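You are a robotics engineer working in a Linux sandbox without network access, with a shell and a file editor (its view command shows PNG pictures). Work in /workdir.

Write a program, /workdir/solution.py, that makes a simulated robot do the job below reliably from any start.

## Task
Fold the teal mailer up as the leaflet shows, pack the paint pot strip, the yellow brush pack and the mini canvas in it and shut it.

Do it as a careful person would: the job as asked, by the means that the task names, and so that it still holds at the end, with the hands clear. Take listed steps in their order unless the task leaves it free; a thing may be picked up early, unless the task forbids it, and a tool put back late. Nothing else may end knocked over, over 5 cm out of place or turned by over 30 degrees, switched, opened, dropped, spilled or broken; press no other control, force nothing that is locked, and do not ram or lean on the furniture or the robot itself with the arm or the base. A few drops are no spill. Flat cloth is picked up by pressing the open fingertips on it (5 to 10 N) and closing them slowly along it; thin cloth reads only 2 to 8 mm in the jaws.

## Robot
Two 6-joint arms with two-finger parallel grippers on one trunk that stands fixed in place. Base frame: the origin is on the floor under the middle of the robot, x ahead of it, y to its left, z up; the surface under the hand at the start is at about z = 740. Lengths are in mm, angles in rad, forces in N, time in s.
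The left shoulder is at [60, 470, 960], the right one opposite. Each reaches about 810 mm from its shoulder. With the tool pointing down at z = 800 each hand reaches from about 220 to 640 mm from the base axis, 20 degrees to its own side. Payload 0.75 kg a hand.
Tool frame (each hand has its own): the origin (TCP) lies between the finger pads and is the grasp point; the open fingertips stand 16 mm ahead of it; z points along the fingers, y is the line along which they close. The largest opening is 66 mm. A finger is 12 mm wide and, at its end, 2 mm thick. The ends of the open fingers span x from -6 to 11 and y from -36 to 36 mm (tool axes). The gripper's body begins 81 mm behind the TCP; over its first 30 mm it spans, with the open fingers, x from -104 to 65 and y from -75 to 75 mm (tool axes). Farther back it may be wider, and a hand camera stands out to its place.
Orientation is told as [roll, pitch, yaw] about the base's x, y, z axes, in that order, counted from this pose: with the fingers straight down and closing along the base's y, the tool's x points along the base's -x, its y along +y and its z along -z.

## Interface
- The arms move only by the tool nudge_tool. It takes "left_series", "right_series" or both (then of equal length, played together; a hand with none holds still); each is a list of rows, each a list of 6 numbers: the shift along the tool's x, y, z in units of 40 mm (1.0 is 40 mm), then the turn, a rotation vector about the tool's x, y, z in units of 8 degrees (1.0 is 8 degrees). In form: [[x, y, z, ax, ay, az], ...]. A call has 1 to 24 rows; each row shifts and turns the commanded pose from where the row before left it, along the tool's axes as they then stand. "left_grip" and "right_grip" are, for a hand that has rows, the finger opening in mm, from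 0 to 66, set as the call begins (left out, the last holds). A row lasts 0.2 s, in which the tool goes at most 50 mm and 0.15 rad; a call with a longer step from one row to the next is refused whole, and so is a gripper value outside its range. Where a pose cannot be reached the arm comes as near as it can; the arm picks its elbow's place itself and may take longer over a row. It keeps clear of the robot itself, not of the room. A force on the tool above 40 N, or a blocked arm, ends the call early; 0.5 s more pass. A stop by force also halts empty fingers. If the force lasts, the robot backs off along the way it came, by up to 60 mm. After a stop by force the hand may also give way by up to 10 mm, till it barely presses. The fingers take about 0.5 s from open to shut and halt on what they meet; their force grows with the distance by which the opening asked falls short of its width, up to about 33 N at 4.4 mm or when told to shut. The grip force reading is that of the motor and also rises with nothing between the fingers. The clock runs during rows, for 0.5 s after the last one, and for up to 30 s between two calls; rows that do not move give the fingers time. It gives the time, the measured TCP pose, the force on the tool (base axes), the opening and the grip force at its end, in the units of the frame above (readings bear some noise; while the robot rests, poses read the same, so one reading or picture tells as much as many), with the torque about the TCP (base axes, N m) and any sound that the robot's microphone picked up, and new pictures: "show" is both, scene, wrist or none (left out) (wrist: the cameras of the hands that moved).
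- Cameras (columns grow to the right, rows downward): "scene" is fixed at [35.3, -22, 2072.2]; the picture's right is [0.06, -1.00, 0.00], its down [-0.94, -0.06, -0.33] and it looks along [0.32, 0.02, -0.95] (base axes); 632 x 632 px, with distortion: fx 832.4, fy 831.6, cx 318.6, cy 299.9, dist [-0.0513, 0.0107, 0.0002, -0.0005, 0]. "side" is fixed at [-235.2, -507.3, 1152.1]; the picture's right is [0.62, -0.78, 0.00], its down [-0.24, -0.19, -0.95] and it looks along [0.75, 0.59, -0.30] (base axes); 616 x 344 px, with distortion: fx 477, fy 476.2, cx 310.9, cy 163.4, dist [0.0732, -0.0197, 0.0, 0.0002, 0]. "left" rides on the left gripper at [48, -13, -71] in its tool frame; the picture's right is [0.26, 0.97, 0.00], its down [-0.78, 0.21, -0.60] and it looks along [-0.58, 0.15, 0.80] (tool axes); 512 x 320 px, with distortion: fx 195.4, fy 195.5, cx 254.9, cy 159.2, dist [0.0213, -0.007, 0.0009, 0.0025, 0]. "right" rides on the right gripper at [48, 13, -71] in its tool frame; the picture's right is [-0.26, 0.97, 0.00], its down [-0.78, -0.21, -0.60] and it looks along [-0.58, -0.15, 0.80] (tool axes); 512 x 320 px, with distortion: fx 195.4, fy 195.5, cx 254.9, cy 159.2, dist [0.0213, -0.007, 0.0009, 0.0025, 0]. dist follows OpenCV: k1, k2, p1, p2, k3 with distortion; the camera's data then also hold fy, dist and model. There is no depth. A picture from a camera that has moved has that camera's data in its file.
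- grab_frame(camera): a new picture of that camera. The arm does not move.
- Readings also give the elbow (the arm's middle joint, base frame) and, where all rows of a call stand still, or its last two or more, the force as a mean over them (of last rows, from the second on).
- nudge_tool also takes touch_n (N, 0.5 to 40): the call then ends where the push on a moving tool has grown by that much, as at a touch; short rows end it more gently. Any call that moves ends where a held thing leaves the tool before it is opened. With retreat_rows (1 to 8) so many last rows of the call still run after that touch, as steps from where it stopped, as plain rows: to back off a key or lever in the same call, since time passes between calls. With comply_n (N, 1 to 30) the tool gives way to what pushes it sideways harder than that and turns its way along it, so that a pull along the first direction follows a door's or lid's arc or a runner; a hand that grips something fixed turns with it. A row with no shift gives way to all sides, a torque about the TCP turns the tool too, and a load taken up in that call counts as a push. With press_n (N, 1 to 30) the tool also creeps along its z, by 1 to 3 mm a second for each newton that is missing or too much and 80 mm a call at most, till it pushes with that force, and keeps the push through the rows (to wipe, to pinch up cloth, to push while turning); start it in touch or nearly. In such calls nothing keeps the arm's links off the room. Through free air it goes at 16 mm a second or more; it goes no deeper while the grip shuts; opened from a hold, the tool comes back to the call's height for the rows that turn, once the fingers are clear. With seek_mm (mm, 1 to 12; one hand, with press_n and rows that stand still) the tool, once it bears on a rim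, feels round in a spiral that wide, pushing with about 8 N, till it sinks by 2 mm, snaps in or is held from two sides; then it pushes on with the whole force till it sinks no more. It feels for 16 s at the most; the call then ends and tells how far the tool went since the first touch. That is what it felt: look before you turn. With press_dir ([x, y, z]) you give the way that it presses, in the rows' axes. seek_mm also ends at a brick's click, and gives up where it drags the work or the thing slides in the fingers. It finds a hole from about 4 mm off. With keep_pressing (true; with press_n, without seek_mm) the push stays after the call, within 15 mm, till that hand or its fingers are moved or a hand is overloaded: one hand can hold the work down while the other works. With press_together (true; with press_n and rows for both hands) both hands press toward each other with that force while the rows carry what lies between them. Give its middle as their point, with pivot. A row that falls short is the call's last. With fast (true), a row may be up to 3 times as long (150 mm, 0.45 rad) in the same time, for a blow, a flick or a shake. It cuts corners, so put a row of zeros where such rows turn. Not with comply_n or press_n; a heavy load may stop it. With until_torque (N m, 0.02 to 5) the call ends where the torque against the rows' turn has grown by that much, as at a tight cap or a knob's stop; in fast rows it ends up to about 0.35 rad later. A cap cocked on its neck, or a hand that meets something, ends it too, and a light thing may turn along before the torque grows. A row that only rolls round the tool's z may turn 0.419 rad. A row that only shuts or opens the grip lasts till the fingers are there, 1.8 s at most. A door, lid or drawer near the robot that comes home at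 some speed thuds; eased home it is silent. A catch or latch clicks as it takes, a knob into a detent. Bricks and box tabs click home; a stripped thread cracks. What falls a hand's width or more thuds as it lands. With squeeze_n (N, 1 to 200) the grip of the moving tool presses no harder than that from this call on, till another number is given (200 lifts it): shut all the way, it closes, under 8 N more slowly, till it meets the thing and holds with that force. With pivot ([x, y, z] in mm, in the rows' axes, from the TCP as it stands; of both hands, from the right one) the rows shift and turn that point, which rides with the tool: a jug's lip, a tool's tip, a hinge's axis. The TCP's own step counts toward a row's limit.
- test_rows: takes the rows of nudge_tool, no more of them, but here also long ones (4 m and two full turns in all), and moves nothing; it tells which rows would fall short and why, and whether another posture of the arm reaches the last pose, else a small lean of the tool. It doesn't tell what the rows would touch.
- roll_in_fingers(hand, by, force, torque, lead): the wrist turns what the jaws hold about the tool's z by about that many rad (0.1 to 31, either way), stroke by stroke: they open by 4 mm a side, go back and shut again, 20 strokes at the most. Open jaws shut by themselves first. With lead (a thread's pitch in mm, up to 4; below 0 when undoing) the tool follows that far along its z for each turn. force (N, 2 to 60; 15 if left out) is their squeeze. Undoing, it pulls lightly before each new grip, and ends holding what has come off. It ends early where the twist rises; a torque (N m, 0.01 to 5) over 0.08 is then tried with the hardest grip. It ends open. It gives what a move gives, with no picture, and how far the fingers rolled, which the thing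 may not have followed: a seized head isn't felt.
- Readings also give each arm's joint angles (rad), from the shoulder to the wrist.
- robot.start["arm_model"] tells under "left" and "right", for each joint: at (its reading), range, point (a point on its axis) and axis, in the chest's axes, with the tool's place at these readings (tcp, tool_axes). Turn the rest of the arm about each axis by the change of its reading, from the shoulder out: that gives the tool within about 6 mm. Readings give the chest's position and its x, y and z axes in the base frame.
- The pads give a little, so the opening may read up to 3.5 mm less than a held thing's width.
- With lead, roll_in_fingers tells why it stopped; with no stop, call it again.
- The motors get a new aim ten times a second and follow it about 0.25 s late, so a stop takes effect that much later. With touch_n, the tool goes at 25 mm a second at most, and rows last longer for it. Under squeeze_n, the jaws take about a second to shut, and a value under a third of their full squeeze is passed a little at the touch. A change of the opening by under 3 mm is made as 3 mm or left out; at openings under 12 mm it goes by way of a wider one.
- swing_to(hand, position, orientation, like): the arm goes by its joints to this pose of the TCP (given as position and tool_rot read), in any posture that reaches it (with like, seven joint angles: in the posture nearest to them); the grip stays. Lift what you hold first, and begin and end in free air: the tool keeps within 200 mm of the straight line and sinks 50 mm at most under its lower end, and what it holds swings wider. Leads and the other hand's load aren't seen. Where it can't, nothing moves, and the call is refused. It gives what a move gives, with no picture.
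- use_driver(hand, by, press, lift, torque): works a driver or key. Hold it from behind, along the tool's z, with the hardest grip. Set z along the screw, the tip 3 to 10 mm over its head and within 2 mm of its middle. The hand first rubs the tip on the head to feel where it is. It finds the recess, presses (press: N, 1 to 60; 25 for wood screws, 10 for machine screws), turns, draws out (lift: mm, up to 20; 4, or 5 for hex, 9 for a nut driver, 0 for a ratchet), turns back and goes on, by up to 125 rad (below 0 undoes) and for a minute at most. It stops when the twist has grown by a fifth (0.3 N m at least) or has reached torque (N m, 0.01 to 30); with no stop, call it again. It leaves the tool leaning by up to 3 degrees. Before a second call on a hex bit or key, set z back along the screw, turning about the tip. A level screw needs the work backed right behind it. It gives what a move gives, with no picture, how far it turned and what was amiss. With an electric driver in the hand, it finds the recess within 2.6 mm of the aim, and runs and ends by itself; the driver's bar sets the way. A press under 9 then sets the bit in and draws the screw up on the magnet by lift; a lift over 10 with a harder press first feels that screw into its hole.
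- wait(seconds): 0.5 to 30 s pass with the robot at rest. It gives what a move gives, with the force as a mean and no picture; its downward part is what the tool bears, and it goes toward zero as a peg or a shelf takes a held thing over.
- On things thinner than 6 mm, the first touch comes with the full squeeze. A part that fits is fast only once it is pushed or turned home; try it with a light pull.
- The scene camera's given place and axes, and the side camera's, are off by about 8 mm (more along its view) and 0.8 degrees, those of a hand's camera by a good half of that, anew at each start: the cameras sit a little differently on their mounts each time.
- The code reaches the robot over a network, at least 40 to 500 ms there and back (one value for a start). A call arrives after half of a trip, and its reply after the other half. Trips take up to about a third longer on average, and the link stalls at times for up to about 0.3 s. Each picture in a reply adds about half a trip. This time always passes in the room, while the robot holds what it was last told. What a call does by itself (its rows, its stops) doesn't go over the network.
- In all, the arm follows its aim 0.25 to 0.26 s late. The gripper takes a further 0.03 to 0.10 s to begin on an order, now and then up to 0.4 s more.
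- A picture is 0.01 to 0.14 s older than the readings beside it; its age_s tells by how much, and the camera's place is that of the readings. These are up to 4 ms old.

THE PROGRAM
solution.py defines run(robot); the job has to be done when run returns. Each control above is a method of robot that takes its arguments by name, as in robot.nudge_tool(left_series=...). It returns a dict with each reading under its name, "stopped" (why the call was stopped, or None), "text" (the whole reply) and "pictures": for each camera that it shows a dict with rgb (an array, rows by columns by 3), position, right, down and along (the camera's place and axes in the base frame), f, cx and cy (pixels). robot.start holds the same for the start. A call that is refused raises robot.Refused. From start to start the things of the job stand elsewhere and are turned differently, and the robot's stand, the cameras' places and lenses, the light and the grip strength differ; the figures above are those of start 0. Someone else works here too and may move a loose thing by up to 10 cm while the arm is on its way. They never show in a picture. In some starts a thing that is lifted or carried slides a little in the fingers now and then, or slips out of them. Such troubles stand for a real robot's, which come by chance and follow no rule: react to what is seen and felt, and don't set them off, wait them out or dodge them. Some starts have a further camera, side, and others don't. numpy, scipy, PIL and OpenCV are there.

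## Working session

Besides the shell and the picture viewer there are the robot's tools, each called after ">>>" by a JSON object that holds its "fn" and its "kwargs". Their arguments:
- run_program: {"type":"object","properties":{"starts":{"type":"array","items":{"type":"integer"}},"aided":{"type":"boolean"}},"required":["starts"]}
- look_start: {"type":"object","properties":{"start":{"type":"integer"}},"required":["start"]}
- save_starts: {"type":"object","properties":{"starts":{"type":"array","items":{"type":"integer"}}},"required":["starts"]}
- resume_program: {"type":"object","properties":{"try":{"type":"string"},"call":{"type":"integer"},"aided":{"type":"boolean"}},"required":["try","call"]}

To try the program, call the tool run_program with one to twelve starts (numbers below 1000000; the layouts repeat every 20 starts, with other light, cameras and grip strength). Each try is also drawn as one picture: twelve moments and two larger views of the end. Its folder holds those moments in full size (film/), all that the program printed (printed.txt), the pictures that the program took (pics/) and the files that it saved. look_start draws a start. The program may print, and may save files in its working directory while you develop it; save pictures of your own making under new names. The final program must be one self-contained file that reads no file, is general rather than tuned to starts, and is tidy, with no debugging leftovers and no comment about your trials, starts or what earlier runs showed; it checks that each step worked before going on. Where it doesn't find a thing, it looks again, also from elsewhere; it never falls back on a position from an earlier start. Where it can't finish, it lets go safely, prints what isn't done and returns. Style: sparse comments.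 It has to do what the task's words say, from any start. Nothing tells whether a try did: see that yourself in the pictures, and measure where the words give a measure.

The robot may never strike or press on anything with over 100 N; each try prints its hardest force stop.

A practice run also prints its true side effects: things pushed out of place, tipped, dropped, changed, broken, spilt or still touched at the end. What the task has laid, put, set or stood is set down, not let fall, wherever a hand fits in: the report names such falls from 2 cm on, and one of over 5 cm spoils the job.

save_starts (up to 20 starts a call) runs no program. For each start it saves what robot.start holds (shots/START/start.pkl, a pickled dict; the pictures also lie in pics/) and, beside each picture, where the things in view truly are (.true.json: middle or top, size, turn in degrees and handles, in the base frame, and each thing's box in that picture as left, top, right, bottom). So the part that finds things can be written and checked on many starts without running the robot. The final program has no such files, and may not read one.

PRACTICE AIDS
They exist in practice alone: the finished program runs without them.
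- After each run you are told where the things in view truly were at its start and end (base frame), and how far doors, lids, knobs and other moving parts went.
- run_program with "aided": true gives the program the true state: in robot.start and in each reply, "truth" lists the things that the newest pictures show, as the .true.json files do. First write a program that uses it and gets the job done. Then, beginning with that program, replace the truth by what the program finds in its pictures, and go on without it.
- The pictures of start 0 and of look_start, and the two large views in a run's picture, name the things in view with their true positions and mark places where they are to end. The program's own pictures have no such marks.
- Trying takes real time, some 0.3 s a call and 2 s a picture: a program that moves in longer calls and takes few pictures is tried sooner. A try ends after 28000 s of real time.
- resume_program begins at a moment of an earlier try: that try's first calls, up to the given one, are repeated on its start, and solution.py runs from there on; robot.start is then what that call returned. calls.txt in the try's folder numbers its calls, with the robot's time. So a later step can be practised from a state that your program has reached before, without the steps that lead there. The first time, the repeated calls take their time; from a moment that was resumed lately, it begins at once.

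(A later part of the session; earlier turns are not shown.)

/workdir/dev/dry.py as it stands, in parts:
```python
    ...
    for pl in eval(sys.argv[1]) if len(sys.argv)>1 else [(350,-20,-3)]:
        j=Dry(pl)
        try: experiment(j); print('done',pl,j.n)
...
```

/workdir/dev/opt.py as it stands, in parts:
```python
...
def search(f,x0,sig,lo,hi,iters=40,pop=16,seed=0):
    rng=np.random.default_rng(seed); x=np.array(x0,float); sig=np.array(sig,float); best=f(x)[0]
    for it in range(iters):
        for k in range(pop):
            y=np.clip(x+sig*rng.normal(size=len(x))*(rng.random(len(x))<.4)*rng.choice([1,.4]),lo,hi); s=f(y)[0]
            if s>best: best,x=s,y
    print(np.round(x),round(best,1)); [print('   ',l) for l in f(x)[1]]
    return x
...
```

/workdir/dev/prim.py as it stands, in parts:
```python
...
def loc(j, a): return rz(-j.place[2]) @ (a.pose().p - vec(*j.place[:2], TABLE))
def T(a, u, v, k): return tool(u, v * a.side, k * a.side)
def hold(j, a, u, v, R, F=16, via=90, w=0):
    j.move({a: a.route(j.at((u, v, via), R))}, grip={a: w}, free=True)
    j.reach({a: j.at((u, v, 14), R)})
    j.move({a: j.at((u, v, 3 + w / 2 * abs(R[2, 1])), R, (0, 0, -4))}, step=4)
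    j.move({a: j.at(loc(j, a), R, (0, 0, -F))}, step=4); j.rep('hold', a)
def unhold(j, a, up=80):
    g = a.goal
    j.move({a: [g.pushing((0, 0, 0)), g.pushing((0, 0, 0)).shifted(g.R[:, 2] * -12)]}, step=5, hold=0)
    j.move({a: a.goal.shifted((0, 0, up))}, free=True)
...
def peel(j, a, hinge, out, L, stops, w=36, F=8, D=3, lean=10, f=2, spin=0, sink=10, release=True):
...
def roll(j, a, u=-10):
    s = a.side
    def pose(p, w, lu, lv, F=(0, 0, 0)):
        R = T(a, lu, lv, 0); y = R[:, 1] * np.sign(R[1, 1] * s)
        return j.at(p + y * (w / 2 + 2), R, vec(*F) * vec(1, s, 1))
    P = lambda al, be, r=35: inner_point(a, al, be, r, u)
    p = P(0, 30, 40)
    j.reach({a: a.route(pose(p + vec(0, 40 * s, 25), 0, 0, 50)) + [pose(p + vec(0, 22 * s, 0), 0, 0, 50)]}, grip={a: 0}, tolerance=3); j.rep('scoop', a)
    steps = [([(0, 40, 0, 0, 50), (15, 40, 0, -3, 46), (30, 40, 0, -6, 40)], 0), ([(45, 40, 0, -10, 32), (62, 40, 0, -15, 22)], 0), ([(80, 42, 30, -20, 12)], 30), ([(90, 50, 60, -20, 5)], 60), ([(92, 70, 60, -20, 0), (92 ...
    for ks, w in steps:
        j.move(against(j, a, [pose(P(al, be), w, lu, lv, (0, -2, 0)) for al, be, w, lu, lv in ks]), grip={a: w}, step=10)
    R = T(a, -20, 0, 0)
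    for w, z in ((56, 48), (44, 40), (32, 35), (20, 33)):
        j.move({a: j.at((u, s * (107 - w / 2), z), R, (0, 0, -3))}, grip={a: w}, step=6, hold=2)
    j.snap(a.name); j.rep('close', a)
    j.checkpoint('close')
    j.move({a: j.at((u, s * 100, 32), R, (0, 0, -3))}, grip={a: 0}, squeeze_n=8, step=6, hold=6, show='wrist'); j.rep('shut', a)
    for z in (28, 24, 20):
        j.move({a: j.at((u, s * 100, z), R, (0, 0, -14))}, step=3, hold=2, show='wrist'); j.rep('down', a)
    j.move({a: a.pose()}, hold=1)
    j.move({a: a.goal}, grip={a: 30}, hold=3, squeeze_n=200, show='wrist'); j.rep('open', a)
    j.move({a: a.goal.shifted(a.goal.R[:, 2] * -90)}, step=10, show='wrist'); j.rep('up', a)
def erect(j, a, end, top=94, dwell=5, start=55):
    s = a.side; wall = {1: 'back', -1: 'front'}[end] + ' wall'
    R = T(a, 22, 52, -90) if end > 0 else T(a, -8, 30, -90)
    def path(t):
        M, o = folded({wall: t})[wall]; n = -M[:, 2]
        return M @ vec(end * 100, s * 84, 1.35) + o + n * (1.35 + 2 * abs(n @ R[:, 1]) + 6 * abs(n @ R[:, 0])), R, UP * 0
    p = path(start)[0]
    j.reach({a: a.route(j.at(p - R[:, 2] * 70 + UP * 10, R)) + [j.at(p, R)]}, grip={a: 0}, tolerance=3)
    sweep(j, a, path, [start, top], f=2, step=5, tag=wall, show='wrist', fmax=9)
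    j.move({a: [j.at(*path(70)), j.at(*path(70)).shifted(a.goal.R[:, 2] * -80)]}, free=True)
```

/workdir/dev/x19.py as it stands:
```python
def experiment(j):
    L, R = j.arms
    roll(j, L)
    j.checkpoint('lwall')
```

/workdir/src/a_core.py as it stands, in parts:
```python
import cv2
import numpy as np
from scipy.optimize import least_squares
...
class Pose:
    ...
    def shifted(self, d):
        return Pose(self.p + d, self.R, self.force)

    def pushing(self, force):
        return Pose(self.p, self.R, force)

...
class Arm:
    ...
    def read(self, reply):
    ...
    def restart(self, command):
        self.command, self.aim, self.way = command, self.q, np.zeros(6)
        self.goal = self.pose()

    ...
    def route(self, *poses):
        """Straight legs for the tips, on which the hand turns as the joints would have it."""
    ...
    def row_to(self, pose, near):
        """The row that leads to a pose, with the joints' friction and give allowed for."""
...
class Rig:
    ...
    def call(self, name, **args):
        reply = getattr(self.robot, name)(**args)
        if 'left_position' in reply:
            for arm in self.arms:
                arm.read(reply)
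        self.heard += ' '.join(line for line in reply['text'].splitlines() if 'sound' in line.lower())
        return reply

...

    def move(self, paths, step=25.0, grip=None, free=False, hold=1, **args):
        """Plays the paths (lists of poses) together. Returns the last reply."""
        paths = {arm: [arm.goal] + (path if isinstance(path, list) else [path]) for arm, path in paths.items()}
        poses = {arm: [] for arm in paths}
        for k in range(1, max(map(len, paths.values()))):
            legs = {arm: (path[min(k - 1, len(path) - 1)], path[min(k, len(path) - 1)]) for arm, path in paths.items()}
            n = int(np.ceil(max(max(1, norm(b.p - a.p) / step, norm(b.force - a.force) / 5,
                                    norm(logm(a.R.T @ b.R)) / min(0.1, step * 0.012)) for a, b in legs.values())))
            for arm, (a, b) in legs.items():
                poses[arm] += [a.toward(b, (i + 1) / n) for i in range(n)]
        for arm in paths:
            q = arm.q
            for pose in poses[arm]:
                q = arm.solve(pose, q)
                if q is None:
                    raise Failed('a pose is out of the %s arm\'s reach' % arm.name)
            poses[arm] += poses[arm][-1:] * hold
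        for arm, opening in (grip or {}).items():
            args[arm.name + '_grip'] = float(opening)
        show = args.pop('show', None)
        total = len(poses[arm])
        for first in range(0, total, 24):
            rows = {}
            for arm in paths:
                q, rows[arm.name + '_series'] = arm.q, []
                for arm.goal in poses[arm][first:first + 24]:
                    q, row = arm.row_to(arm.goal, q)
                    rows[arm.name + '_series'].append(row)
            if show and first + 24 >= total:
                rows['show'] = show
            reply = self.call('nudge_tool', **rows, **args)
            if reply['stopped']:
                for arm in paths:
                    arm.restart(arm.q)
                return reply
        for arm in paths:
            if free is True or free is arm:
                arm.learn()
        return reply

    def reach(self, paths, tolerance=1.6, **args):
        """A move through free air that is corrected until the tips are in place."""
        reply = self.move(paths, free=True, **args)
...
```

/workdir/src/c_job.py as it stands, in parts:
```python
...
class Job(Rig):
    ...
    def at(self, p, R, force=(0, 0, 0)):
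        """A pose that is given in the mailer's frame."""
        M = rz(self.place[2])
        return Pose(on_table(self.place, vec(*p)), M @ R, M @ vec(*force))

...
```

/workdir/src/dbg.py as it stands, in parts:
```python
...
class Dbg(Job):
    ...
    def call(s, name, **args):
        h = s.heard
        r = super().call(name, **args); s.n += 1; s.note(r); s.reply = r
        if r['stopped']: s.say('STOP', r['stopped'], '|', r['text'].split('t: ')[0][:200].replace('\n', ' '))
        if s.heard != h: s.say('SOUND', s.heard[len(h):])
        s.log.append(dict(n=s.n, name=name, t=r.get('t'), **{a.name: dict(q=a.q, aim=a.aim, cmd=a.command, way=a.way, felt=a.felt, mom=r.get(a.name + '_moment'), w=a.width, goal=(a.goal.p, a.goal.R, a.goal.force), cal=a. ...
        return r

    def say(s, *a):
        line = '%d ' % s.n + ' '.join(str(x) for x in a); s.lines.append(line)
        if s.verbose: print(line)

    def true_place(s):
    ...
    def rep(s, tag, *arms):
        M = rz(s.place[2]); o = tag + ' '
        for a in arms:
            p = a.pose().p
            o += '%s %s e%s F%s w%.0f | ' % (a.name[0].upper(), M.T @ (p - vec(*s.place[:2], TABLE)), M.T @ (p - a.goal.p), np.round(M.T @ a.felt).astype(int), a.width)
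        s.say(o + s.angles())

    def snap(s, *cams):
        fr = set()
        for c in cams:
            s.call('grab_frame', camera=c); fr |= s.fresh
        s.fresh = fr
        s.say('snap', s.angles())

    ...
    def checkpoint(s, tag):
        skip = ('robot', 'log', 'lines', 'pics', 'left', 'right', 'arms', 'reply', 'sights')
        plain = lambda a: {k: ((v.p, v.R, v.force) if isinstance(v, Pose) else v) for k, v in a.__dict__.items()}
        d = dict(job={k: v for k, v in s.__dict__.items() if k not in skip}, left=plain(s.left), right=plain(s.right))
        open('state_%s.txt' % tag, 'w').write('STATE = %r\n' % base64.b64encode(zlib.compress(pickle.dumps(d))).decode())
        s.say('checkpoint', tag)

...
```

```bash
cd /workdir; tail -8 runs/037_start16/calls.txt | cut -c1-250; grep -il "click" -r runs/037_start16 | head; sed -i "s/s.log.append(dict(n=s.n, name=name,/s.log.append(dict(n=s.n, name=name, text=r['text'],/" src/dbg.py
sed -i "s/if 'sound' in line.lower())/if any(word in line.lower() for word in ('sound', 'click', 'thud', 'heard')))/" src/a_core.py
cat > dev/x20.py <<'E'
def experiment(j):
    L, R = j.arms
    j.mute = ('left lid wing', 'right lid wing', 'tuck flap', 'right wall top', 'right back ear', 'right front ear', 'lid')
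    j.place = j.true_place()
    j.snap('left')
    a = L; Rr = T(a, -20, 0, 0)
    j.reach({a: j.at((-8, 98.5, 75), Rr)}, grip={a: 0})
    for F in (6, 12, 20):
        j.move({a: j.at((-8, 98.5, 62), Rr, (0, 0, -F))}, step=4, hold=4, show='wrist'); j.rep('press %d' % F, a)
    j.say(j.reply['text'])
    j.move({a: [j.at((-8, 98.5, 64), Rr), j.at((-30, 60, 120), T(a, -20, -25, 0))]}, step=8, show='wrist'); j.rep('up')
    j.checkpoint('lwall')
E
dev/mk x20 runs/037_start16/state_lwall.txt
```

```text
242 507.3 s grab_frame
243 509.6 s nudge_tool
244 511.5 s nudge_tool
245 513.2 s nudge_tool
246 515.4 s nudge_tool
247 517.2 s nudge_tool
248 519.0 s nudge_tool
249 522.1 s nudge_tool
```

>>> {"fn": "resume_program", "kwargs": {"try": "037_start16", "call": 249, "aided": true}}

```text
start 16: the program ran to its end; ended at 537 s after 8 calls; force stops 0; side effects: kit box is still touched; picture: runs/038_start16/film.png
truly, at the start (base frame, mm): teal mailer middle [350.0, -20.0, 741.0], turned -93.0 degrees; paint pot strip middle [442.0, 382.0, 749.0], turned 10.0 degrees; teal mailer inside top [354.0, -20.0, 743.0], turned -93.0 degrees; yellow brush pack middle [593.0, -249.0, 748.0], turned 50.0 degrees; mini canvas middle [454.0, -358.0, 748.0], turned 92.0 degrees; teal mailer left wall top middle [360.0, 146.0, 741.0], turned to 0.0 degrees (shut 90.0, open 0.0); teal mailer left inner wall middle [362.0, 178.0, 741.0], turned to 0.0 degrees (shut 90.0, open 0.0); teal mailer left outer wall middle [358.0, 113.0, 741.0], turned to 0.0 degrees (shut 90.0, open 0.0); teal mailer left back ear middle [447.0, 102.0, 741.0], turned to 0.0 degrees (shut 90.0, open 0.0); teal mailer left front ear middle [268.0, 112.0, 741.0], turned to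 -0.0 degrees (shut 90.0, open 0.0); teal mailer left lid wing middle [538.0, 83.0, 741.0], turned to 0.0 degrees (shut 90.0, open 0.0); teal mailer back wall middle [441.0, -25.0, 741.0], turned to -0.0 degrees (shut 90.0, open 0.0); teal mailer right wall top middle [341.0, -185.0, 741.0], turned to 0.0 degrees (shut 90.0, open 0.0); teal mailer right inner wall middle [339.0, -218.0, 741.0], turned to 0.0 degrees (shut 90.0, open 0.0); teal mailer right outer wall middle [343.0, -153.0, 741.0], turned to 0.0 degrees (shut 90.0, open 0.0); teal mailer right back ear middle [433.0, -152.0, 741.0], turned to 0.0 degrees (shut 90.0, open 0.0)
truly, at the end (base frame, mm): teal mailer middle [413.0, 13.0, 741.0], turned -92.0 degrees; paint pot strip middle [442.0, 382.0, 749.0], turned 10.0 degrees; teal mailer inside top [417.0, 13.0, 743.0], turned -92.0 degrees; yellow brush pack middle [593.0, -249.0, 748.0], turned 50.0 degrees; mini canvas middle [454.0, -358.0, 748.0], turned 92.0 degrees; teal mailer right front ear middle [375.0, -90.0, 771.0], turned to 81.2 degrees (shut 90.0, open 0.0); teal mailer front wall middle [351.0, 15.0, 771.0], turned to 88.0 degrees (shut 90.0, open 0.0); teal mailer right back ear middle [446.0, -94.0, 771.0], turned to 76.8 degrees (shut 90.0, open 0.0); teal mailer right outer wall middle [410.0, -120.0, 742.0], turned to 0.1 degrees (shut 90.0, open 0.0); teal mailer left wall top middle [416.0, 114.0, 801.0], turned to 90.3 degrees (shut 90.0, open 0.0); teal mailer back wall middle [476.0, 12.0, 771.0], turned to 87.8 degrees (shut 90.0, open 0.0); teal mailer left front ear middle [381.0, 114.0, 771.0], turned to 89.5 degrees (shut 90.0, open 0.0); teal mailer right wall top middle [409.0, -152.0, 742.0], turned to 0.5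 degrees (shut 90.0, open 0.0); teal mailer lid middle [479.0, 12.0, 860.0], turned to -0.1 degrees (shut 90.0, open 0.0); teal mailer left inner wall middle [416.0, 110.0, 771.0], turned to 89.0 degrees (shut 90.0, open 0.0); teal mailer left lid wing middle [480.0, 125.0, 862.0], turned to 4.7 degrees (shut 90.0, open 0.0)
truly, parts that move: teal mailer left wall top turns from 90 (shut) to 0 (open) degrees: 0 at the start, 0 to 91 on the way, 90.3 at the end; teal mailer left inner wall turns from 90 (shut) to 0 (open) degrees: 0 at the start, 0 to 107.9 on the way, 89 at the end; teal mailer left outer wall turns from 90 (shut) to 0 (open) degrees: 0 at the start, 0 to 90.4 on the way, 90.3 at the end; teal mailer left back ear turns from 90 (shut) to 0 (open) degrees: 0 at the start, 0 to 97.1 on the way, 89.8 at the end; teal mailer left front ear turns from 90 (shut) to 0 (open) degrees: -0 at the start, -0 to 90.1 on the way, 89.5 at the end; teal mailer left lid wing turns from 90 (shut) to 0 (open) degrees: 0 at the start, 0 to 4.8 on the way, 4.7 at the end; teal mailer back wall turns from 90 (shut) to 0 (open) degrees: -0 at the start, -0 to 87.8 on the way, 87.8 at the end; teal mailer right wall top turns from 90 (shut) to 0 (open) degrees: 0 at the start, 0 to 0.6 on the way, 0.5 at the end
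250 snap box [0. 0. 0.] t0 z0 bw=84 fw=84 lbe=90 lfe=90 liw=107 low=90 lwt=72
254 SOUND heard: click, click
254 press 6 L [-9.2 98.6 66.8] e[-1.2  0.1  4.8] F[-4  2 18] w0 | box [0. 0. 0.] t0 z0 bw=86 fw=86 lbe=90 lfe=90 liw=100 low=90 lwt=80
255 press 12 L [-9.2 98.6 66.7] e[-1.2  0.1  4.7] F[-3  2 19] w0 | box [ 0.  0. -1.] t0 z0 bw=87 fw=88 lbe=90 lfe=90 liw=98 low=90 lwt=82
256 press 20 L [-9.4 98.6 65.8] e[-1.4  0.1  3.8] F[-3  2 25] w0 | box [ 0.  0. -1.] t0 z0 bw=88 fw=88 lbe=90 lfe=90 liw=89 low=90 lwt=91
256 t: 533.0
left_position: [400.1, 103.8, 821.6]
left_tool_rot: [0.031, -0.388, -0.112]
left_contact_force: [-2.4, 2.0, 24.9]
left_mean force: [-2.53, 2.13, 25.09]
left_moment: [-0.05, 0.11, 0.01]
left_width: 0.0
left_grasp_force: 16.4
left_joint angles: [0.942, 0.553, 0.0, 1.651, -0.456, 0.747, 1.143]
left_elbow: [182.9, 302.0, 1184.0]
right_position: [403.9, -51.2, 755.4]
right_tool_rot: [0.204, -0.33, -0.07]
right_contact_force: [1.0, 0.6, 9.1]
right_mean force: [0.83, -0.18, 9.93]
right_moment: [0.09, 0.02, -0.05]
right_width: 0.0
right_grasp_force: 16.5
right_joint angles: [0.942, 0.75, 0.0, 1.543, -0.33, 0.522, 1.237]
right_elbow: [206.0, -269.1, 1138.9]
left joints allow a turn about the tool's z of: [4.189, -1.92]
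chest position: [-0.4, -0.0, 960.0]
chest axes: [[1.0, 0.0, 0.0004], [0.0, 1.0, 0.0001], [-0.0004, -0.0001, 1.0]]
257 up box [ 0.  0. -1.] t0 z0 bw=88 fw=88 lfe=90 liw=89 lwt=90
257 checkpoint lwall
```

```bash
cd /workdir; python3 - <<'E'
s=open('/workdir/dev/prim.py').read()
i=s.index("    j.snap(a.name); j.rep('close', a)")
k=s.index("def erect")
s=s[:i]+"""    j.snap(a.name); j.rep('close', a)
def seat(j, a, u=-10, N=14, F=28):
    s = a.side; R = T(a, -20, 0, 0)
    j.move({a: j.at((u, s * 98, 24), R, (0, 0, -3))}, step=6)
    j.move({a: j.at((u, s * 100, 24), R)}, grip={a: 0}, squeeze_n=N, step=6, hold=6, show='wrist'); j.rep('shut', a)
    for f in (F - 10, F - 5, F):
        j.move({a: j.at((u, s * 100, 23), R, (0, 0, -f))}, step=3, hold=2, show='wrist'); j.rep('down %d' % f, a)
    j.move({a: a.pose()}, hold=1)
    j.move({a: a.goal}, grip={a: 30}, hold=3, squeeze_n=200, show='wrist'); j.rep('open', a)
    j.move({a: [j.at((u, s * 100, 30), R), j.at((u - 8, s * 100, 78), R)]}, step=10)
    j.reach({a: j.at((u, s * 98.5, 76), R)}, grip={a: 0})
    j.move({a: j.at((u, s * 98.5, 64), R, (0, 0, -22))}, step=4, hold=4, show='wrist'); j.rep('press', a)
    j.move({a: [j.at((u, s * 98.5, 66), R), j.at((u - 20, s * 110, 120), R)]}, step=10, show='wrist'); j.rep('up')
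"""+s[k:]
open('/workdir/dev/prim.py','w').write(s)
E
cat > dev/x21.py <<'E'
def experiment(j):
    L, R = j.arms
    j.mute = ('left lid wing', 'right lid wing', 'tuck flap', 'right wall top', 'right back ear', 'right front ear', 'lid')
    seat(j, L)
    j.say(list(j.reply))
    j.mute = ('left lid wing', 'right lid wing', 'tuck flap', 'left wall top', 'left back ear', 'left front ear', 'lid', 'left inner wall', 'left outer wall')
    unhold(j, R, 100)
    j.place = j.true_place()
    a, b = R, L
    j.move({a: a.route(j.at((-20, 220 * a.side, 130), T(a, 0, 10, 0))), b: b.route(j.at((-15, 70 * b.side, 120), T(b, -20, 15, 0)))}, free=True)
    hold(j, b, -12, 50 * b.side, T(b, -20, 15, 0), 19)
    peel(j, a, (-8, 165.8 * a.side, 1.35), (0, a.side), 61, [0, 15, 35, 55, 78], F=10)
    roll(j, a)
    seat(j, a)
    unhold(j, b, 100)
    j.move({a: a.route(j.at((-60, 230 * a.side, 190), T(a, -20, 20, 0))) for a in j.arms}, free=True)
    j.mute = ()
    j.snap('scene', 'left', 'right')
    j.place = j.true_place()
    j.checkpoint('tray')
E
dev/mk x21 runs/037_start16/state_close.txt
```

```text
(no output)
```

>>> {"fn": "resume_program", "kwargs": {"try": "037_start16", "call": 242, "aided": true}}

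```text
start 16: the program ran to its end; ended at 619 s after 60 calls; force stops 0; side effects: none; picture: runs/039_start16/film.png
truly, at the start (base frame, mm): teal mailer middle [350.0, -20.0, 741.0], turned -93.0 degrees; paint pot strip middle [442.0, 382.0, 749.0], turned 10.0 degrees; teal mailer inside top [354.0, -20.0, 743.0], turned -93.0 degrees; yellow brush pack middle [593.0, -249.0, 748.0], turned 50.0 degrees; mini canvas middle [454.0, -358.0, 748.0], turned 92.0 degrees; teal mailer left wall top middle [360.0, 146.0, 741.0], turned to 0.0 degrees (shut 90.0, open 0.0); teal mailer left inner wall middle [362.0, 178.0, 741.0], turned to 0.0 degrees (shut 90.0, open 0.0); teal mailer left outer wall middle [358.0, 113.0, 741.0], turned to 0.0 degrees (shut 90.0, open 0.0); teal mailer left back ear middle [447.0, 102.0, 741.0], turned to 0.0 degrees (shut 90.0, open 0.0); teal mailer left front ear middle [268.0, 112.0, 741.0], turned to -0.0 degrees (shut 90.0, open 0.0); teal mailer left lid wing middle [538.0, 83.0, 741.0], turned to 0.0 degrees (shut 90.0, open 0.0); teal mailer back wall middle [441.0, -25.0, 741.0], turned to -0.0 degrees (shut 90.0, open 0.0); teal mailer right wall top middle [341.0, -185.0, 741.0], turned to 0.0 degrees (shut 90.0, open 0.0); teal mailer right inner wall middle [339.0, -218.0, 741.0], turned to 0.0 degrees (shut 90.0, open 0.0); teal mailer right outer wall middle [343.0, -153.0, 741.0], turned to 0.0 degrees (shut 90.0, open 0.0); teal mailer right back ear middle [433.0, -152.0, 741.0], turned to 0.0 degrees (shut 90.0, open 0.0)
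truly, at the end (base frame, mm): teal mailer middle [411.0, 11.0, 741.0], turned -95.0 degrees; paint pot strip middle [442.0, 382.0, 749.0], turned 10.0 degrees; teal mailer inside top [415.0, 10.0, 743.0], turned -95.0 degrees; yellow brush pack middle [593.0, -249.0, 748.0], turned 50.0 degrees; mini canvas middle [454.0, -358.0, 748.0], turned 92.0 degrees; teal mailer right inner wall middle [399.0, -139.0, 794.0], turned to 36.4 degrees (shut 90.0, open 0.0); teal mailer right lid wing middle [466.0, -108.0, 862.0], turned to 0.0 degrees (shut 90.0, open 0.0); teal mailer left lid wing middle [483.0, 119.0, 862.0], turned to 4.6 degrees (shut 90.0, open 0.0); teal mailer right wall top middle [398.0, -149.0, 763.0], turned to 57.2 degrees (shut 90.0, open 0.0); teal mailer left wall top middle [419.0, 111.0, 801.0], turned to 84.8 degrees (shut 90.0, open 0.0); teal mailer right front ear middle [367.0, -91.0, 771.0], turned to 79.1 degrees (shut 90.0, open 0.0); teal mailer right outer wall middle [400.0, -120.0, 751.0], turned to 18.3 degrees (shut 90.0, open 0.0); teal mailer left front ear middle [384.0, 113.0, 771.0], turned to 89.5 degrees (shut 90.0, open 0.0); teal mailer left outer wall middle [420.0, 114.0, 771.0], turned to 89.5 degrees (shut 90.0, open 0.0); teal mailer right back ear middle [438.0, -98.0, 770.0], turned to 77.2 degrees (shut 90.0, open 0.0); teal mailer left inner wall middle [419.0, 107.0, 772.0], turned to 94.4 degrees (shut 90.0, open 0.0)
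truly, parts that move: teal mailer left wall top turns from 90 (shut) to 0 (open) degrees: 0 at the start, 0 to 85.1 on the way, 84.8 at the end; teal mailer left inner wall turns from 90 (shut) to 0 (open) degrees: 0 at the start, 0 to 110.7 on the way, 94.4 at the end; teal mailer left outer wall turns from 90 (shut) to 0 (open) degrees: 0 at the start, 0 to 90.5 on the way, 89.5 at the end; teal mailer left back ear turns from 90 (shut) to 0 (open) degrees: 0 at the start, 0 to 97.1 on the way, 89.5 at the end; teal mailer left front ear turns from 90 (shut) to 0 (open) degrees: -0 at the start, -0 to 91 on the way, 89.5 at the end; teal mailer left lid wing turns from 90 (shut) to 0 (open) degrees: 0 at the start, 0 to 4.8 on the way, 4.6 at the end; teal mailer back wall turns from 90 (shut) to 0 (open) degrees: -0 at the start, -0 to 88.6 on the way, 88.6 at the end; teal mailer right wall top turns from 90 (shut) to 0 (open) degrees: 0 at the start, 0 to 99.6 on the way, 57.2 at the end
5 lbe=91 lfe=91 liw=97 low=90 lwt=83
255 up box [-1.  1.  0.] t0 z0 bw=87 fw=88 lfe=90 liw=94 low=90 lwt=85
255 ['stopped', 'text', 't', 'left_position', 'left_tool_rot', 'left_contact_force', 'left_moment', 'left_width', 'left_grasp_force', 'left_joint angles', 'left_elbow', 'right_position', 'right_tool_rot', 'right_contact_force', 'right_moment', 'right_width', 'right_grasp_force', 'right_joint angles', 'right_elbow', "left joints allow a turn about the tool's z of", 'chest position', 'chest axes', 'truth', 'pictures']
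262 hold L [-12.5  50.7   7.3] e[-0.1  0.  -0.1] F[ 2 -4 20] w0 | box [ 1. -1.  0.] t0 z0 bw=88 fw=88
266 in R [  -7.4 -209.3    4.6] e[ 0.6 -0.2  0.1] F[ 0 -8 17] w37 | box [ 1. -1.  0.] t0 z0 bw=88 fw=88 rfe=81
270 peel 78 f 2.9 lag 1.9 R [  -8.5 -161.7   58.7] e[-1.1 -0.7 -5.6] F[-3 -5  2] w36 | box [1. 1. 1.] t0 z0 fw=88 rbe=77 rfe=81 riw=14 row=10 rwt=48
271 off box [1. 1. 1.] t0 z0 bw=88 fw=88 rfe=81 riw=4 rwt=22
272 scoop R [  -7.4 -227.7   20.6] e[ 2.6 -0.   0.7] F[-3 -2  3] w0 | box [1. 1. 1.] t0 z0 bw=88 fw=88 rfe=81 riw=3 rwt=22
280 STOP stopped in row 4 (right hand): the held thing left the tool; the commanded pose is now the measured one | 
281 STOP stopped in row 4 (right hand): the held thing left the tool; the commanded pose is now the measured one | 
282 snap box [1.9 2.1 1. ] t1 z1 fw=88 rbe=90 rfe=90 riw=60 row=90 rwt=98
282 close R [ -6.8 -93.9  39.6] e[0. 0. 0.] F[ 4  6 -5] w19 | box [1.9 2.1 1. ] t1 z1 fw=88 rbe=90 rfe=90 riw=60 row=90 rwt=98
284 shut R [ -4.6 -93.4  36.8] e[ 5.4  6.6 12.8] F[ 2  4 -2] w18 | box [2.9 3.1 1. ] t0 z1 fw=88 rbe=90 rfe=90 riw=63 row=89 rwt=97
285 down 18 R [ -4.  -93.9  37. ] e[ 6.   6.1 14. ] F[-2 -1 23] w18 | box [2.9 3.1 1. ] t0 z0 fw=88 rbe=90 rfe=90 riw=63 row=89 rwt=97
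286 down 23 R [ -3.9 -93.9  36.7] e[ 6.1  6.1 13.7] F[ 0  0 25] w18 | box [2.9 3.1 1. ] t0 z0 fw=88 rbe=90 rfe=90 riw=63 row=89 rwt=97
287 down 28 R [ -3.6 -94.3  36.6] e[ 6.4  5.7 13.6] F[ 0 -1 28] w18 | box [2.9 3.1 1. ] t0 z0 fw=88 rbe=90 rfe=90 riw=63 row=89 rwt=97
289 open R [  0.3 -92.1  44.1] e[3.9 2.2 7.6] F[0 0 1] w30 | box [5.9 2.2 3. ] t0 z0 fw=88 rbe=89 rfe=89 riw=52 row=87 rwt=86
295 press R [ -14.6 -107.6   46.7] e[ -4.6  -9.1 -17.3] F[1 1 6] w0 | box [-2.9 -3.1 -2. ] t0 z0 fw=88 rbe=77 rfe=79 riw=50 row=17 rwt=80
296 up box [-2.9 -3.1 -2. ] t0 z0 bw=89 fw=88 rbe=77 rfe=79 riw=36
302 snap box [-2.9 -2.1 -3. ] t0 z0 lfe=90 liw=94 llw=5 low=90 lwt=85 rbe=77 rfe=79 riw=36 row=18 rwt=57
302 checkpoint tray
```

```bash
cd /workdir; head -12 runs/039_start16/lines.txt | cut -c1-200; cd runs/039_start16/pics; ls *.png | tail -22 | tr '\n' ' '
```

```text
244 shut L [-12.9 100.1  21. ] e[-2.9  0.1 -3. ] F[ 2 -4  0] w9 | box [0. 0. 0.] t0 z1 bw=83 fw=84 lbe=90 lfe=90 liw=111 low=90 lwt=69
245 down 18 L [-12.8  99.9  20.1] e[-2.8 -0.1 -2.9] F[-1 -2 20] w9 | box [0. 0. 0.] t0 z0 bw=83 fw=84 lbe=90 lfe=90 liw=109 low=90 lwt=71
246 down 23 L [-12.9 100.1  18.9] e[-2.9  0.1 -4.1] F[ 2 -4 20] w9 | box [0. 0. 0.] t0 z0 bw=83 fw=84 lbe=90 lfe=90 liw=107 low=90 lwt=73
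247 down 28 L [-13.6 100.3  15.8] e[-3.6  0.3 -7.2] F[ 3 -6 21] w9 | box [0. 0. 0.] t0 z0 bw=84 fw=84 lbe=90 lfe=90 liw=105 low=90 lwt=75
249 open L [-13.4  98.   18. ] e[ 0.2 -2.3  2.2] F[ 1 -1 -3] w30 | box [-1.  1.  0.] t0 z0 bw=84 fw=84 lbe=90 lfe=90 liw=104 low=90 lwt=75
254 SOUND heard: click, click
254 press L [-13.2 100.2  66.1] e[-3.2  1.7  2.1] F[-2  3 32] w0 | box [-1.  1.  0.] t0 z0 bw=84 fw=85 lbe=91 lfe=91 liw=97 low=90 lwt=83
255 up box [-1.  1.  0.] t0 z0 bw=87 fw=88 lfe=90 liw=94 low=90 lwt=85
255 ['stopped', 'text', 't', 'left_position', 'left_tool_rot', 'left_contact_force', 'left_moment', 'left_width', 'left_grasp_force', 'left_joint angles', 'left_elbow', 'right_position', 'right_tool_r
262 hold L [-12.5  50.7   7.3] e[-0.1  0.  -0.1] F[ 2 -4 20] w0 | box [ 1. -1.  0.] t0 z0 bw=88 fw=88
266 in R [  -7.4 -209.3    4.6] e[ 0.6 -0.2  0.1] F[ 0 -8 17] w37 | box [ 1. -1.  0.] t0 z0 bw=88 fw=88 rfe=81
270 peel 78 f 2.9 lag 1.9 R [  -8.5 -161.7   58.7] e[-1.1 -0.7 -5.6] F[-3 -5  2] w36 | box [1. 1. 1.] t0 z0 fw=88 rbe=77 rfe=81 riw=14 row=10 rwt=48
292_left.png 295_left.png 296_left.png 297_left.png 298_left.png 300_left.png 305_left.png 306_left.png 323_left.png 323_right.png 335_right.png 337_right.png 338_right.png 339_right.png 340_right.png 342_right.png 349_right.png 350_right.png 354_scene.png 355_left.png 356_right.png 
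```

```bash
cd /workdir; python3 - <<'E'
s=open('/workdir/src/a_core.py').read()
old=s[s.index("        show = args.pop('show', None)"):s.index("        for arm in paths:\n            if free is True")]
new='''        show = args.pop('show', None)
        first, total = 0, len(poses[arm])
        while first < total:
            rows = {}
            for arm in paths:
                q, rows[arm.name + '_series'] = arm.q, []
                for arm.goal in poses[arm][first:first + 24]:
                    q, row = arm.row_to(arm.goal, q)
                    rows[arm.name + '_series'].append(row)
            if show and first + 24 >= total:
                rows['show'] = show
            reply = self.call('nudge_tool', **rows, **args)
            if not reply['stopped']:
                first += 24
                continue
            for arm in paths:
                arm.restart(arm.q)
            row = re.search(r'row (\\d+).*held thing left', reply['stopped'])
            if not (row and loosely):
                return reply
            first = min(first + max(int(row.group(1)) - 1, 0), total - 1)
            loosely -= 1
'''
s=s.replace(old,new).replace("def move(self, paths, step=25.0, grip=None, free=False, hold=1, **args):","def move(self, paths, step=25.0, grip=None, free=False, hold=1, loosely=3, **args):").replace("import cv2\n","import re\n\nimport cv2\n",1)
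s=s.replace("self.heard += ' '.join(line for line in reply['text'].splitlines() if any(word in line.lower() for word in ('sound', 'click', 'thud', 'heard')))","self.heard += ' '.join(line for line in reply['text'].splitlines() if line.startswith('heard'))")
open('/workdir/src/a_core.py','w').write(s)
s=open('/workdir/dev/prim.py').read()
i=s.index("    R = T(a, -20, 0, 0)\n    for w, z in ((56")
k=s.index("    j.move({a: a.pose()}, hold=1)")
s=s[:i]+"""    R = T(a, -20, 0, 0)
    for w, z in ((56, 46), (47, 34), (38, 25), (28, 19), (0, 16)):
        j.move({a: j.at((u, s * (106 - max(w, 12) / 2), z), R, (0, 0, -2))}, grip={a: w}, step=6, hold=2, show='wrist'); j.rep('close', a)
def seat(j, a, u=-10, N=14, F=28):
    s = a.side; R = T(a, -20, 0, 0)
    p = loc(j, a)
    j.move({a: j.at(p, R, (0, 0, -F))}, grip={a: 0}, squeeze_n=N, step=3, hold=4, show='wrist'); j.rep('down', a)
"""+s[k:]
s=s.replace("([(92, 70, 60, -20, 0), (92, 90, 60, -20, 0)], 60)]","([(92, 70, 64, -20, 0, 39), (92, 90, 64, -20, 0, 42)], 64)]").replace("[pose(P(al, be), w, lu, lv, (0, -2, 0)) for al, be, w, lu, lv in ks]","[pose(P(al, be, *r), w, lu, lv, (0, -2, 0)) for al, be, w, lu, lv, *r in ks]")
open('/workdir/dev/prim.py','w').write(s)
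s=open('/workdir/dev/x21.py').read()
s=s.replace("    seat(j, L)\n    j.say(list(j.reply))\n","    roll(j, L)\n    seat(j, L)\n").replace("    roll(j, a)\n","    j.checkpoint('rpeeled')\n    roll(j, a)\n")
open('/workdir/dev/x21.py','w').write(s)
E
dev/mk x21 runs/036_start16/state_peeled.txt
```

```text
(no output)
```

>>> {"fn": "resume_program", "kwargs": {"try": "036_start16", "call": 231, "aided": true}}

```text
start 16: the program ran to its end; ended at 613 s after 64 calls; force stops 0; side effects: none; picture: runs/040_start16/film.png
truly, at the start (base frame, mm): teal mailer middle [350.0, -20.0, 741.0], turned -93.0 degrees; paint pot strip middle [442.0, 382.0, 749.0], turned 10.0 degrees; teal mailer inside top [354.0, -20.0, 743.0], turned -93.0 degrees; yellow brush pack middle [593.0, -249.0, 748.0], turned 50.0 degrees; mini canvas middle [454.0, -358.0, 748.0], turned 92.0 degrees; teal mailer left wall top middle [360.0, 146.0, 741.0], turned to 0.0 degrees (shut 90.0, open 0.0); teal mailer left inner wall middle [362.0, 178.0, 741.0], turned to 0.0 degrees (shut 90.0, open 0.0); teal mailer left outer wall middle [358.0, 113.0, 741.0], turned to 0.0 degrees (shut 90.0, open 0.0); teal mailer left back ear middle [447.0, 102.0, 741.0], turned to 0.0 degrees (shut 90.0, open 0.0); teal mailer left front ear middle [268.0, 112.0, 741.0], turned to -0.0 degrees (shut 90.0, open 0.0); teal mailer left lid wing middle [538.0, 83.0, 741.0], turned to 0.0 degrees (shut 90.0, open 0.0); teal mailer back wall middle [441.0, -25.0, 741.0], turned to -0.0 degrees (shut 90.0, open 0.0); teal mailer right wall top middle [341.0, -185.0, 741.0], turned to 0.0 degrees (shut 90.0, open 0.0); teal mailer right inner wall middle [339.0, -218.0, 741.0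], turned to 0.0 degrees (shut 90.0, open 0.0); teal mailer right outer wall middle [343.0, -153.0, 741.0], turned to 0.0 degrees (shut 90.0, open 0.0); teal mailer right back ear middle [433.0, -152.0, 741.0], turned to 0.0 degrees (shut 90.0, open 0.0)
truly, at the end (base frame, mm): teal mailer middle [416.0, 17.0, 741.0], turned -93.0 degrees; paint pot strip middle [442.0, 382.0, 749.0], turned 10.0 degrees; teal mailer inside top [420.0, 17.0, 743.0], turned -93.0 degrees; yellow brush pack middle [593.0, -249.0, 748.0], turned 50.0 degrees; mini canvas middle [454.0, -358.0, 748.0], turned 92.0 degrees; teal mailer left wall top middle [423.0, 158.0, 790.0], turned to 40.1 degrees (shut 90.0, open 0.0); teal mailer left inner wall middle [422.0, 132.0, 807.0], turned to 63.3 degrees (shut 90.0, open 0.0); teal mailer right lid wing middle [478.0, -100.0, 862.0], turned to 0.0 degrees (shut 90.0, open 0.0); teal mailer left lid wing middle [487.0, 128.0, 862.0], turned to 4.7 degrees (shut 90.0, open 0.0); teal mailer right wall top middle [411.0, -83.0, 801.0], turned to 84.4 degrees (shut 90.0, open 0.0); teal mailer left front ear middle [385.0, 121.0, 771.0], turned to 84.6 degrees (shut 90.0, open 0.0); teal mailer left outer wall middle [422.0, 139.0, 764.0], turned to 50.1 degrees (shut 90.0, open 0.0); teal mailer right front ear middle [376.0, -81.0, 771.0], turned to 89.5 degrees (shut 90.0, open 0.0); teal mailer right outer wall middle [411.0, -86.0, 771.0], turned to 89.5 degrees (shut 90.0, open 0.0); teal mailer right inner wall middle [412.0, -79.0, 772.0], turned to 94.9 degrees (shut 90.0, open 0.0); teal mailer left back ear middle [457.0, 118.0, 771.0], turned to 84.5 degrees (shut 90.0, open 0.0)
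truly, parts that move: teal mailer left wall top turns from 90 (shut) to 0 (open) degrees: 0 at the start, 0 to 71.3 on the way, 40.1 at the end; teal mailer left inner wall turns from 90 (shut) to 0 (open) degrees: 0 at the start, 0 to 112.1 on the way, 63.3 at the end; teal mailer left outer wall turns from 90 (shut) to 0 (open) degrees: 0 at the start, 0 to 90.5 on the way, 50.1 at the end; teal mailer left back ear turns from 90 (shut) to 0 (open) degrees: 0 at the start, 0 to 97.8 on the way, 84.5 at the end; teal mailer left front ear turns from 90 (shut) to 0 (open) degrees: -0 at the start, -0 to 96.3 on the way, 84.6 at the end; teal mailer left lid wing turns from 90 (shut) to 0 (open) degrees: 0 at the start, 0 to 4.8 on the way, 4.7 at the end; teal mailer back wall turns from 90 (shut) to 0 (open) degrees: -0 at the start, -0 to 87.1 on the way, 87.1 at the end; teal mailer right wall top turns from 90 (shut) to 0 (open) degrees: 0 at the start, 0 to 96 on the way, 84.4 at the end
1.1] F[ 5 -7 -2] w8 | box [ 0. -1.  0.] t0 z0 bw=83 fw=84 lbe=90 lfe=90 liw=112 low=90 lwt=68
243 down L [-13.6  99.7   7.6] e[-2.9  0.4 -7.4] F[ 7 -6 19] w9 | box [0. 0. 0.] t0 z0 bw=83 fw=84 lbe=90 lfe=90 liw=109 low=90 lwt=71
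245 open L [-13.3  97.3   9.3] e[ 0.3 -2.3  1.7] F[ 1  0 -3] w30 | box [-1. -0.  0.] t0 z0 bw=83 fw=84 lbe=89 lfe=89 liw=102 low=89 lwt=64
249 press L [-11.9  95.1  67.6] e[-1.9 -3.4  3.6] F[-2 -1 26] w0 | box [-1. -0.  1.] t0 z0 bw=83 fw=84 lbe=89 lfe=84 liw=77 low=52 lwt=42
250 up box [-1. -0.  1.] t0 z0 bw=84 fw=85 lfe=83 liw=63 low=51 lwt=40
260 hold L [-13.6  41.1  11.1] e[-2.5 -2.  -2.8] F[ 1 -2 19] w0 | box [ 1.  0. -1.] t0 z0 bw=84 fw=85
264 in R [  -7.7 -210.9    4.6] e[ 0.3 -1.8  0.3] F[-1 -9 18] w38 | box [ 1.  1. -1.] t0 z0 bw=85 fw=86 rfe=81
268 peel 78 f 3.7 lag 3.6 R [  -6.7 -165.9   63. ] e[ 1.  -3.4 -1.2] F[-5 -8  9] w37 | box [0.9 4.  0. ] t0 z0 bw=85 fw=86 rbe=77 rfe=81 riw=15 rwt=53
269 off box [0.9 5.  0. ] t0 z0 bw=85 fw=86 rfe=81 riw=2 rwt=24
269 checkpoint rpeeled
270 scoop R [  -7.8 -228.    20.2] e[ 2.2 -0.3  0.2] F[-3 -1  2] w0 | box [0.9 5.  0. ] t0 z0 bw=85 fw=86 riw=2 rwt=24
276 close R [ -8.7 -80.3  45.5] e[ 1.3 -2.3 -0.5] F[-3 -5  4] w56 | box [ 0.9  5.  -1. ] t0 z0 bw=85 fw=85 rbe=90 rfe=90 riw=20 row=88 rwt=96
277 close R [ -9.2 -81.8  35.8] e[0.8 0.7 1.8] F[1 1 4] w47 | box [ 0.9  5.  -1. ] t0 z0 bw=86 fw=85 rbe=90 rfe=90 riw=35 row=88 rwt=96
278 close R [ -9.2 -86.2  25. ] e[0.8 0.8 0. ] F[1 2 4] w38 | box [ 0.9  5.  -1. ] t0 z0 bw=86 fw=85 rbe=89 rfe=89 riw=52 row=89 rwt=96
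279 close R [-10.5 -89.1  19.9] e[-0.5  2.9  0.9] F[1 3 4] w28 | box [ 0.9  5.  -1. ] t0 z0 bw=86 fw=85 rbe=90 rfe=90 riw=64 row=89 rwt=96
280 close R [-11.2 -94.1  21.8] e[-1.2  5.9  5.8] F[3 5 1] w12 | box [-0.1  4.  -1. ] t0 z0 bw=86 fw=85 rbe=90 rfe=90 riw=104 row=90 rwt=71
281 SOUND heard: click, click
281 down R [-13.9 -96.9  10.4] e[ -2.7  -2.8 -11.4] F[ 4  4 18] w9 | box [-0.1  4.  -1. ] t0 z0 bw=86 fw=86 rbe=90 rfe=90 riw=98 row=90 rwt=82
283 open R [-15.  -96.7   9.4] e[-1.   0.3 -0.9] F[ 0 -1  0] w30 | box [-0.1  4.  -1. ] t0 z0 bw=86 fw=86 rbe=90 rfe=90 riw=97 row=90 rwt=82
288 press R [ -17.9 -114.4   38.6] e[ -7.9 -15.9 -25.4] F[ 0 -1  5] w0 | box [-0.1  4.  -1. ] t0 z0 bw=86 fw=86 rbe=90 rfe=90 riw=95 row=90 rwt=84
289 up box [-0.1  4.  -1. ] t0 z0 bw=86 fw=86 rfe=90 row=90 rwt=84
295 snap box [ 1.9  4.  -2. ] t0 z0 lbe=84 lfe=85 liw=63 llw=5 low=50 lwt=40 rbe=90 rfe=90 riw=95 row=90 rwt=84
295 checkpoint tray
```

```bash
cd /workdir; head -16 runs/040_start16/lines.txt | cut -c1-180
```

```text
232 scoop L [-10.5 225.7  20.1] e[-0.5 -2.   0.2] F[-3  1  3] w0 | box [ 1. -1.  0.] t0 z0 bw=84 fw=88 lbe=76 lfe=82 liw=5 lwt=21
238 close L [-9.8 77.9 45.3] e[ 0.2 -0.1 -0.7] F[-2  4  4] w55 | box [0. 0. 0.] t0 z0 bw=80 fw=84 lbe=97 lfe=92 liw=53 low=90 lwt=64
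239 close L [-11.1  81.7  32.4] e[-1.1 -0.8 -1.6] F[ 1 -2  3] w47 | box [0. 0. 0.] t0 z0 bw=81 fw=84 lbe=92 lfe=90 liw=65 low=90 lwt=69
240 close L [-11.3  86.5  23.1] e[-1.3 -0.5 -1.9] F[ 1 -2  4] w36 | box [0. 0. 0.] t0 z0 bw=82 fw=84 lbe=91 lfe=89 liw=79 low=89 lwt=70
241 close L [-11.5  91.5  16.6] e[-1.5 -0.5 -2.4] F[ 1 -2  3] w26 | box [0. 0. 0.] t0 z0 bw=82 fw=84 lbe=89 lfe=89 liw=91 low=89 lwt=71
242 close L [-10.8  99.3  14.9] e[-0.8 -0.7 -1.1] F[ 5 -7 -2] w8 | box [ 0. -1.  0.] t0 z0 bw=83 fw=84 lbe=90 lfe=90 liw=112 low=90 lwt=68
243 down L [-13.6  99.7   7.6] e[-2.9  0.4 -7.4] F[ 7 -6 19] w9 | box [0. 0. 0.] t0 z0 bw=83 fw=84 lbe=90 lfe=90 liw=109 low=90 lwt=71
245 open L [-13.3  97.3   9.3] e[ 0.3 -2.3  1.7] F[ 1  0 -3] w30 | box [-1. -0.  0.] t0 z0 bw=83 fw=84 lbe=89 lfe=89 liw=102 low=89 lwt=64
249 press L [-11.9  95.1  67.6] e[-1.9 -3.4  3.6] F[-2 -1 26] w0 | box [-1. -0.  1.] t0 z0 bw=83 fw=84 lbe=89 lfe=84 liw=77 low=52 lwt=42
250 up box [-1. -0.  1.] t0 z0 bw=84 fw=85 lfe=83 liw=63 low=51 lwt=40
260 hold L [-13.6  41.1  11.1] e[-2.5 -2.  -2.8] F[ 1 -2 19] w0 | box [ 1.  0. -1.] t0 z0 bw=84 fw=85
264 in R [  -7.7 -210.9    4.6] e[ 0.3 -1.8  0.3] F[-1 -9 18] w38 | box [ 1.  1. -1.] t0 z0 bw=85 fw=86 rfe=81
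268 peel 78 f 3.7 lag 3.6 R [  -6.7 -165.9   63. ] e[ 1.  -3.4 -1.2] F[-5 -8  9] w37 | box [0.9 4.  0. ] t0 z0 bw=85 fw=86 rbe=77 rfe=81 riw=15 rwt=53
269 off box [0.9 5.  0. ] t0 z0 bw=85 fw=86 rfe=81 riw=2 rwt=24
269 checkpoint rpeeled
270 scoop R [  -7.8 -228.    20.2] e[ 2.2 -0.3  0.2] F[-3 -1  2] w0 | box [0.9 5.  0. ] t0 z0 bw=85 fw=86 riw=2 rwt=24
```

```bash
cd /workdir; python3 - <<'E'
s=open('/workdir/dev/prim.py').read()
i=s.index("    R = T(a, -20, 0, 0)\n    for w, z in ((56")
k=s.index("def erect")
s=s[:i]+"""    j.snap(a.name); j.rep('over', a)
def square(j, b):
    R = T(b, 0, 60, -90); P = lambda z, F=0: j.at((0, 90 * b.side, z), R, (0, 0, -F))
    j.reach({b: b.route(j.at((-10, 115 * b.side, 110), R)) + [P(72)]}, grip={b: 50}, tolerance=2.5)
    j.move({b: P(56, 10)}, step=4, show='wrist'); j.rep('on ears', b)
    for w in (38, 26):
        j.move({b: P(53, 12)}, grip={b: w}, step=4, hold=2, show='wrist'); j.rep('ears %d' % w, b)
def seat(j, a, u=-10, N=14, F=26):
    s = a.side; R = T(a, -20, 0, 0)
    for w, z in ((56, 46), (47, 35), (38, 27), (28, 21), (0, 19)):
        j.move({a: j.at((u, s * (106 - max(w, 12) / 2), z), R, (0, 0, -2))}, grip={a: w}, step=6, hold=2)
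    j.snap(a.name); j.rep('close', a)
    j.move({a: j.at(loc(j, a), R, (0, 0, -F))}, grip={a: 0}, squeeze_n=N, step=3, hold=4, show='wrist'); j.rep('down', a)
    j.move({a: a.pose()}, hold=1)
    v = loc(j, a)[1]
    j.move({a: a.goal}, grip={a: 30}, hold=3, squeeze_n=200)
    j.move({a: [j.at((u, v, 30), R), j.at((u - 8, v, 90), R)]}, step=10, show='wrist'); j.rep('up', a)
"""+s[k:]
open('/workdir/dev/prim.py','w').write(s)
E
cat > dev/x22.py <<'E'
def experiment(j):
    L, R = j.arms
    j.mute = ('left lid wing', 'right lid wing', 'tuck flap', 'right wall top', 'lid')
    a, b = L, R
    peel(j, a, (-8, 165.8 * a.side, 1.35), (0, a.side), 61, [0, 15, 35, 55, 78], F=10)
    roll(j, a)
    unhold(j, b, 80)
    square(j, b)
    seat(j, a)
    j.move({b: [b.goal.pushing((0, 0, 0)).shifted((0, 0, 15)), b.goal.pushing((0, 0, 0)).shifted((-20, -60, 70))]}, step=12)
    j.mute = ('left lid wing', 'right lid wing', 'tuck flap', 'left back ear', 'left front ear', 'lid', 'left outer wall')
    j.snap('scene'); j.place = j.true_place()
    j.checkpoint('lwall')
    a, b = R, L
    j.move({a: a.route(j.at((-20, 220 * a.side, 130), T(a, 0, 10, 0))), b: b.route(j.at((-15, 70 * b.side, 120), T(b, -20, 15, 0)))}, free=True)
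    hold(j, b, -12, 50 * b.side, T(b, -20, 15, 0), 19)
    peel(j, a, (-8, 165.8 * a.side, 1.35), (0, a.side), 61, [0, 15, 35, 55, 78], F=10)
    roll(j, a)
    seat(j, a)
    unhold(j, b, 100)
    j.move({a: a.route(j.at((-60, 230 * a.side, 190), T(a, -20, 20, 0))) for a in j.arms}, free=True)
    j.mute = ()
    j.snap('scene', 'left', 'right')
    j.place = j.true_place()
    j.checkpoint('tray')
E
dev/mk x22; sed -i 's/^        j=Dry(pl)$/        j=Dry(pl); j.calibrate()/' dev/dry.py; python3 dev/dry.py "[(415,15,0)]" | tail -12; dev/mk x22 runs/035_start16/state_ears.txt
```

```text
12 roll 783   left J5min 24 jump 14 elbow 111 J46 71
13 roll 783   left J5min 24 jump 17 elbow 105 J46 57
49 roll 783   right J5min 24 jump 14 elbow 106 J46 71
50 roll 783   right J5min 26 jump 16 elbow 100 J46 60
53 seat 794 L.rail/R.rail 8 
54 seat 794 L.rail/R.rail 9 
55 seat 794 L.rail/R.rail 10 
done (415, 15, 0) 64
```

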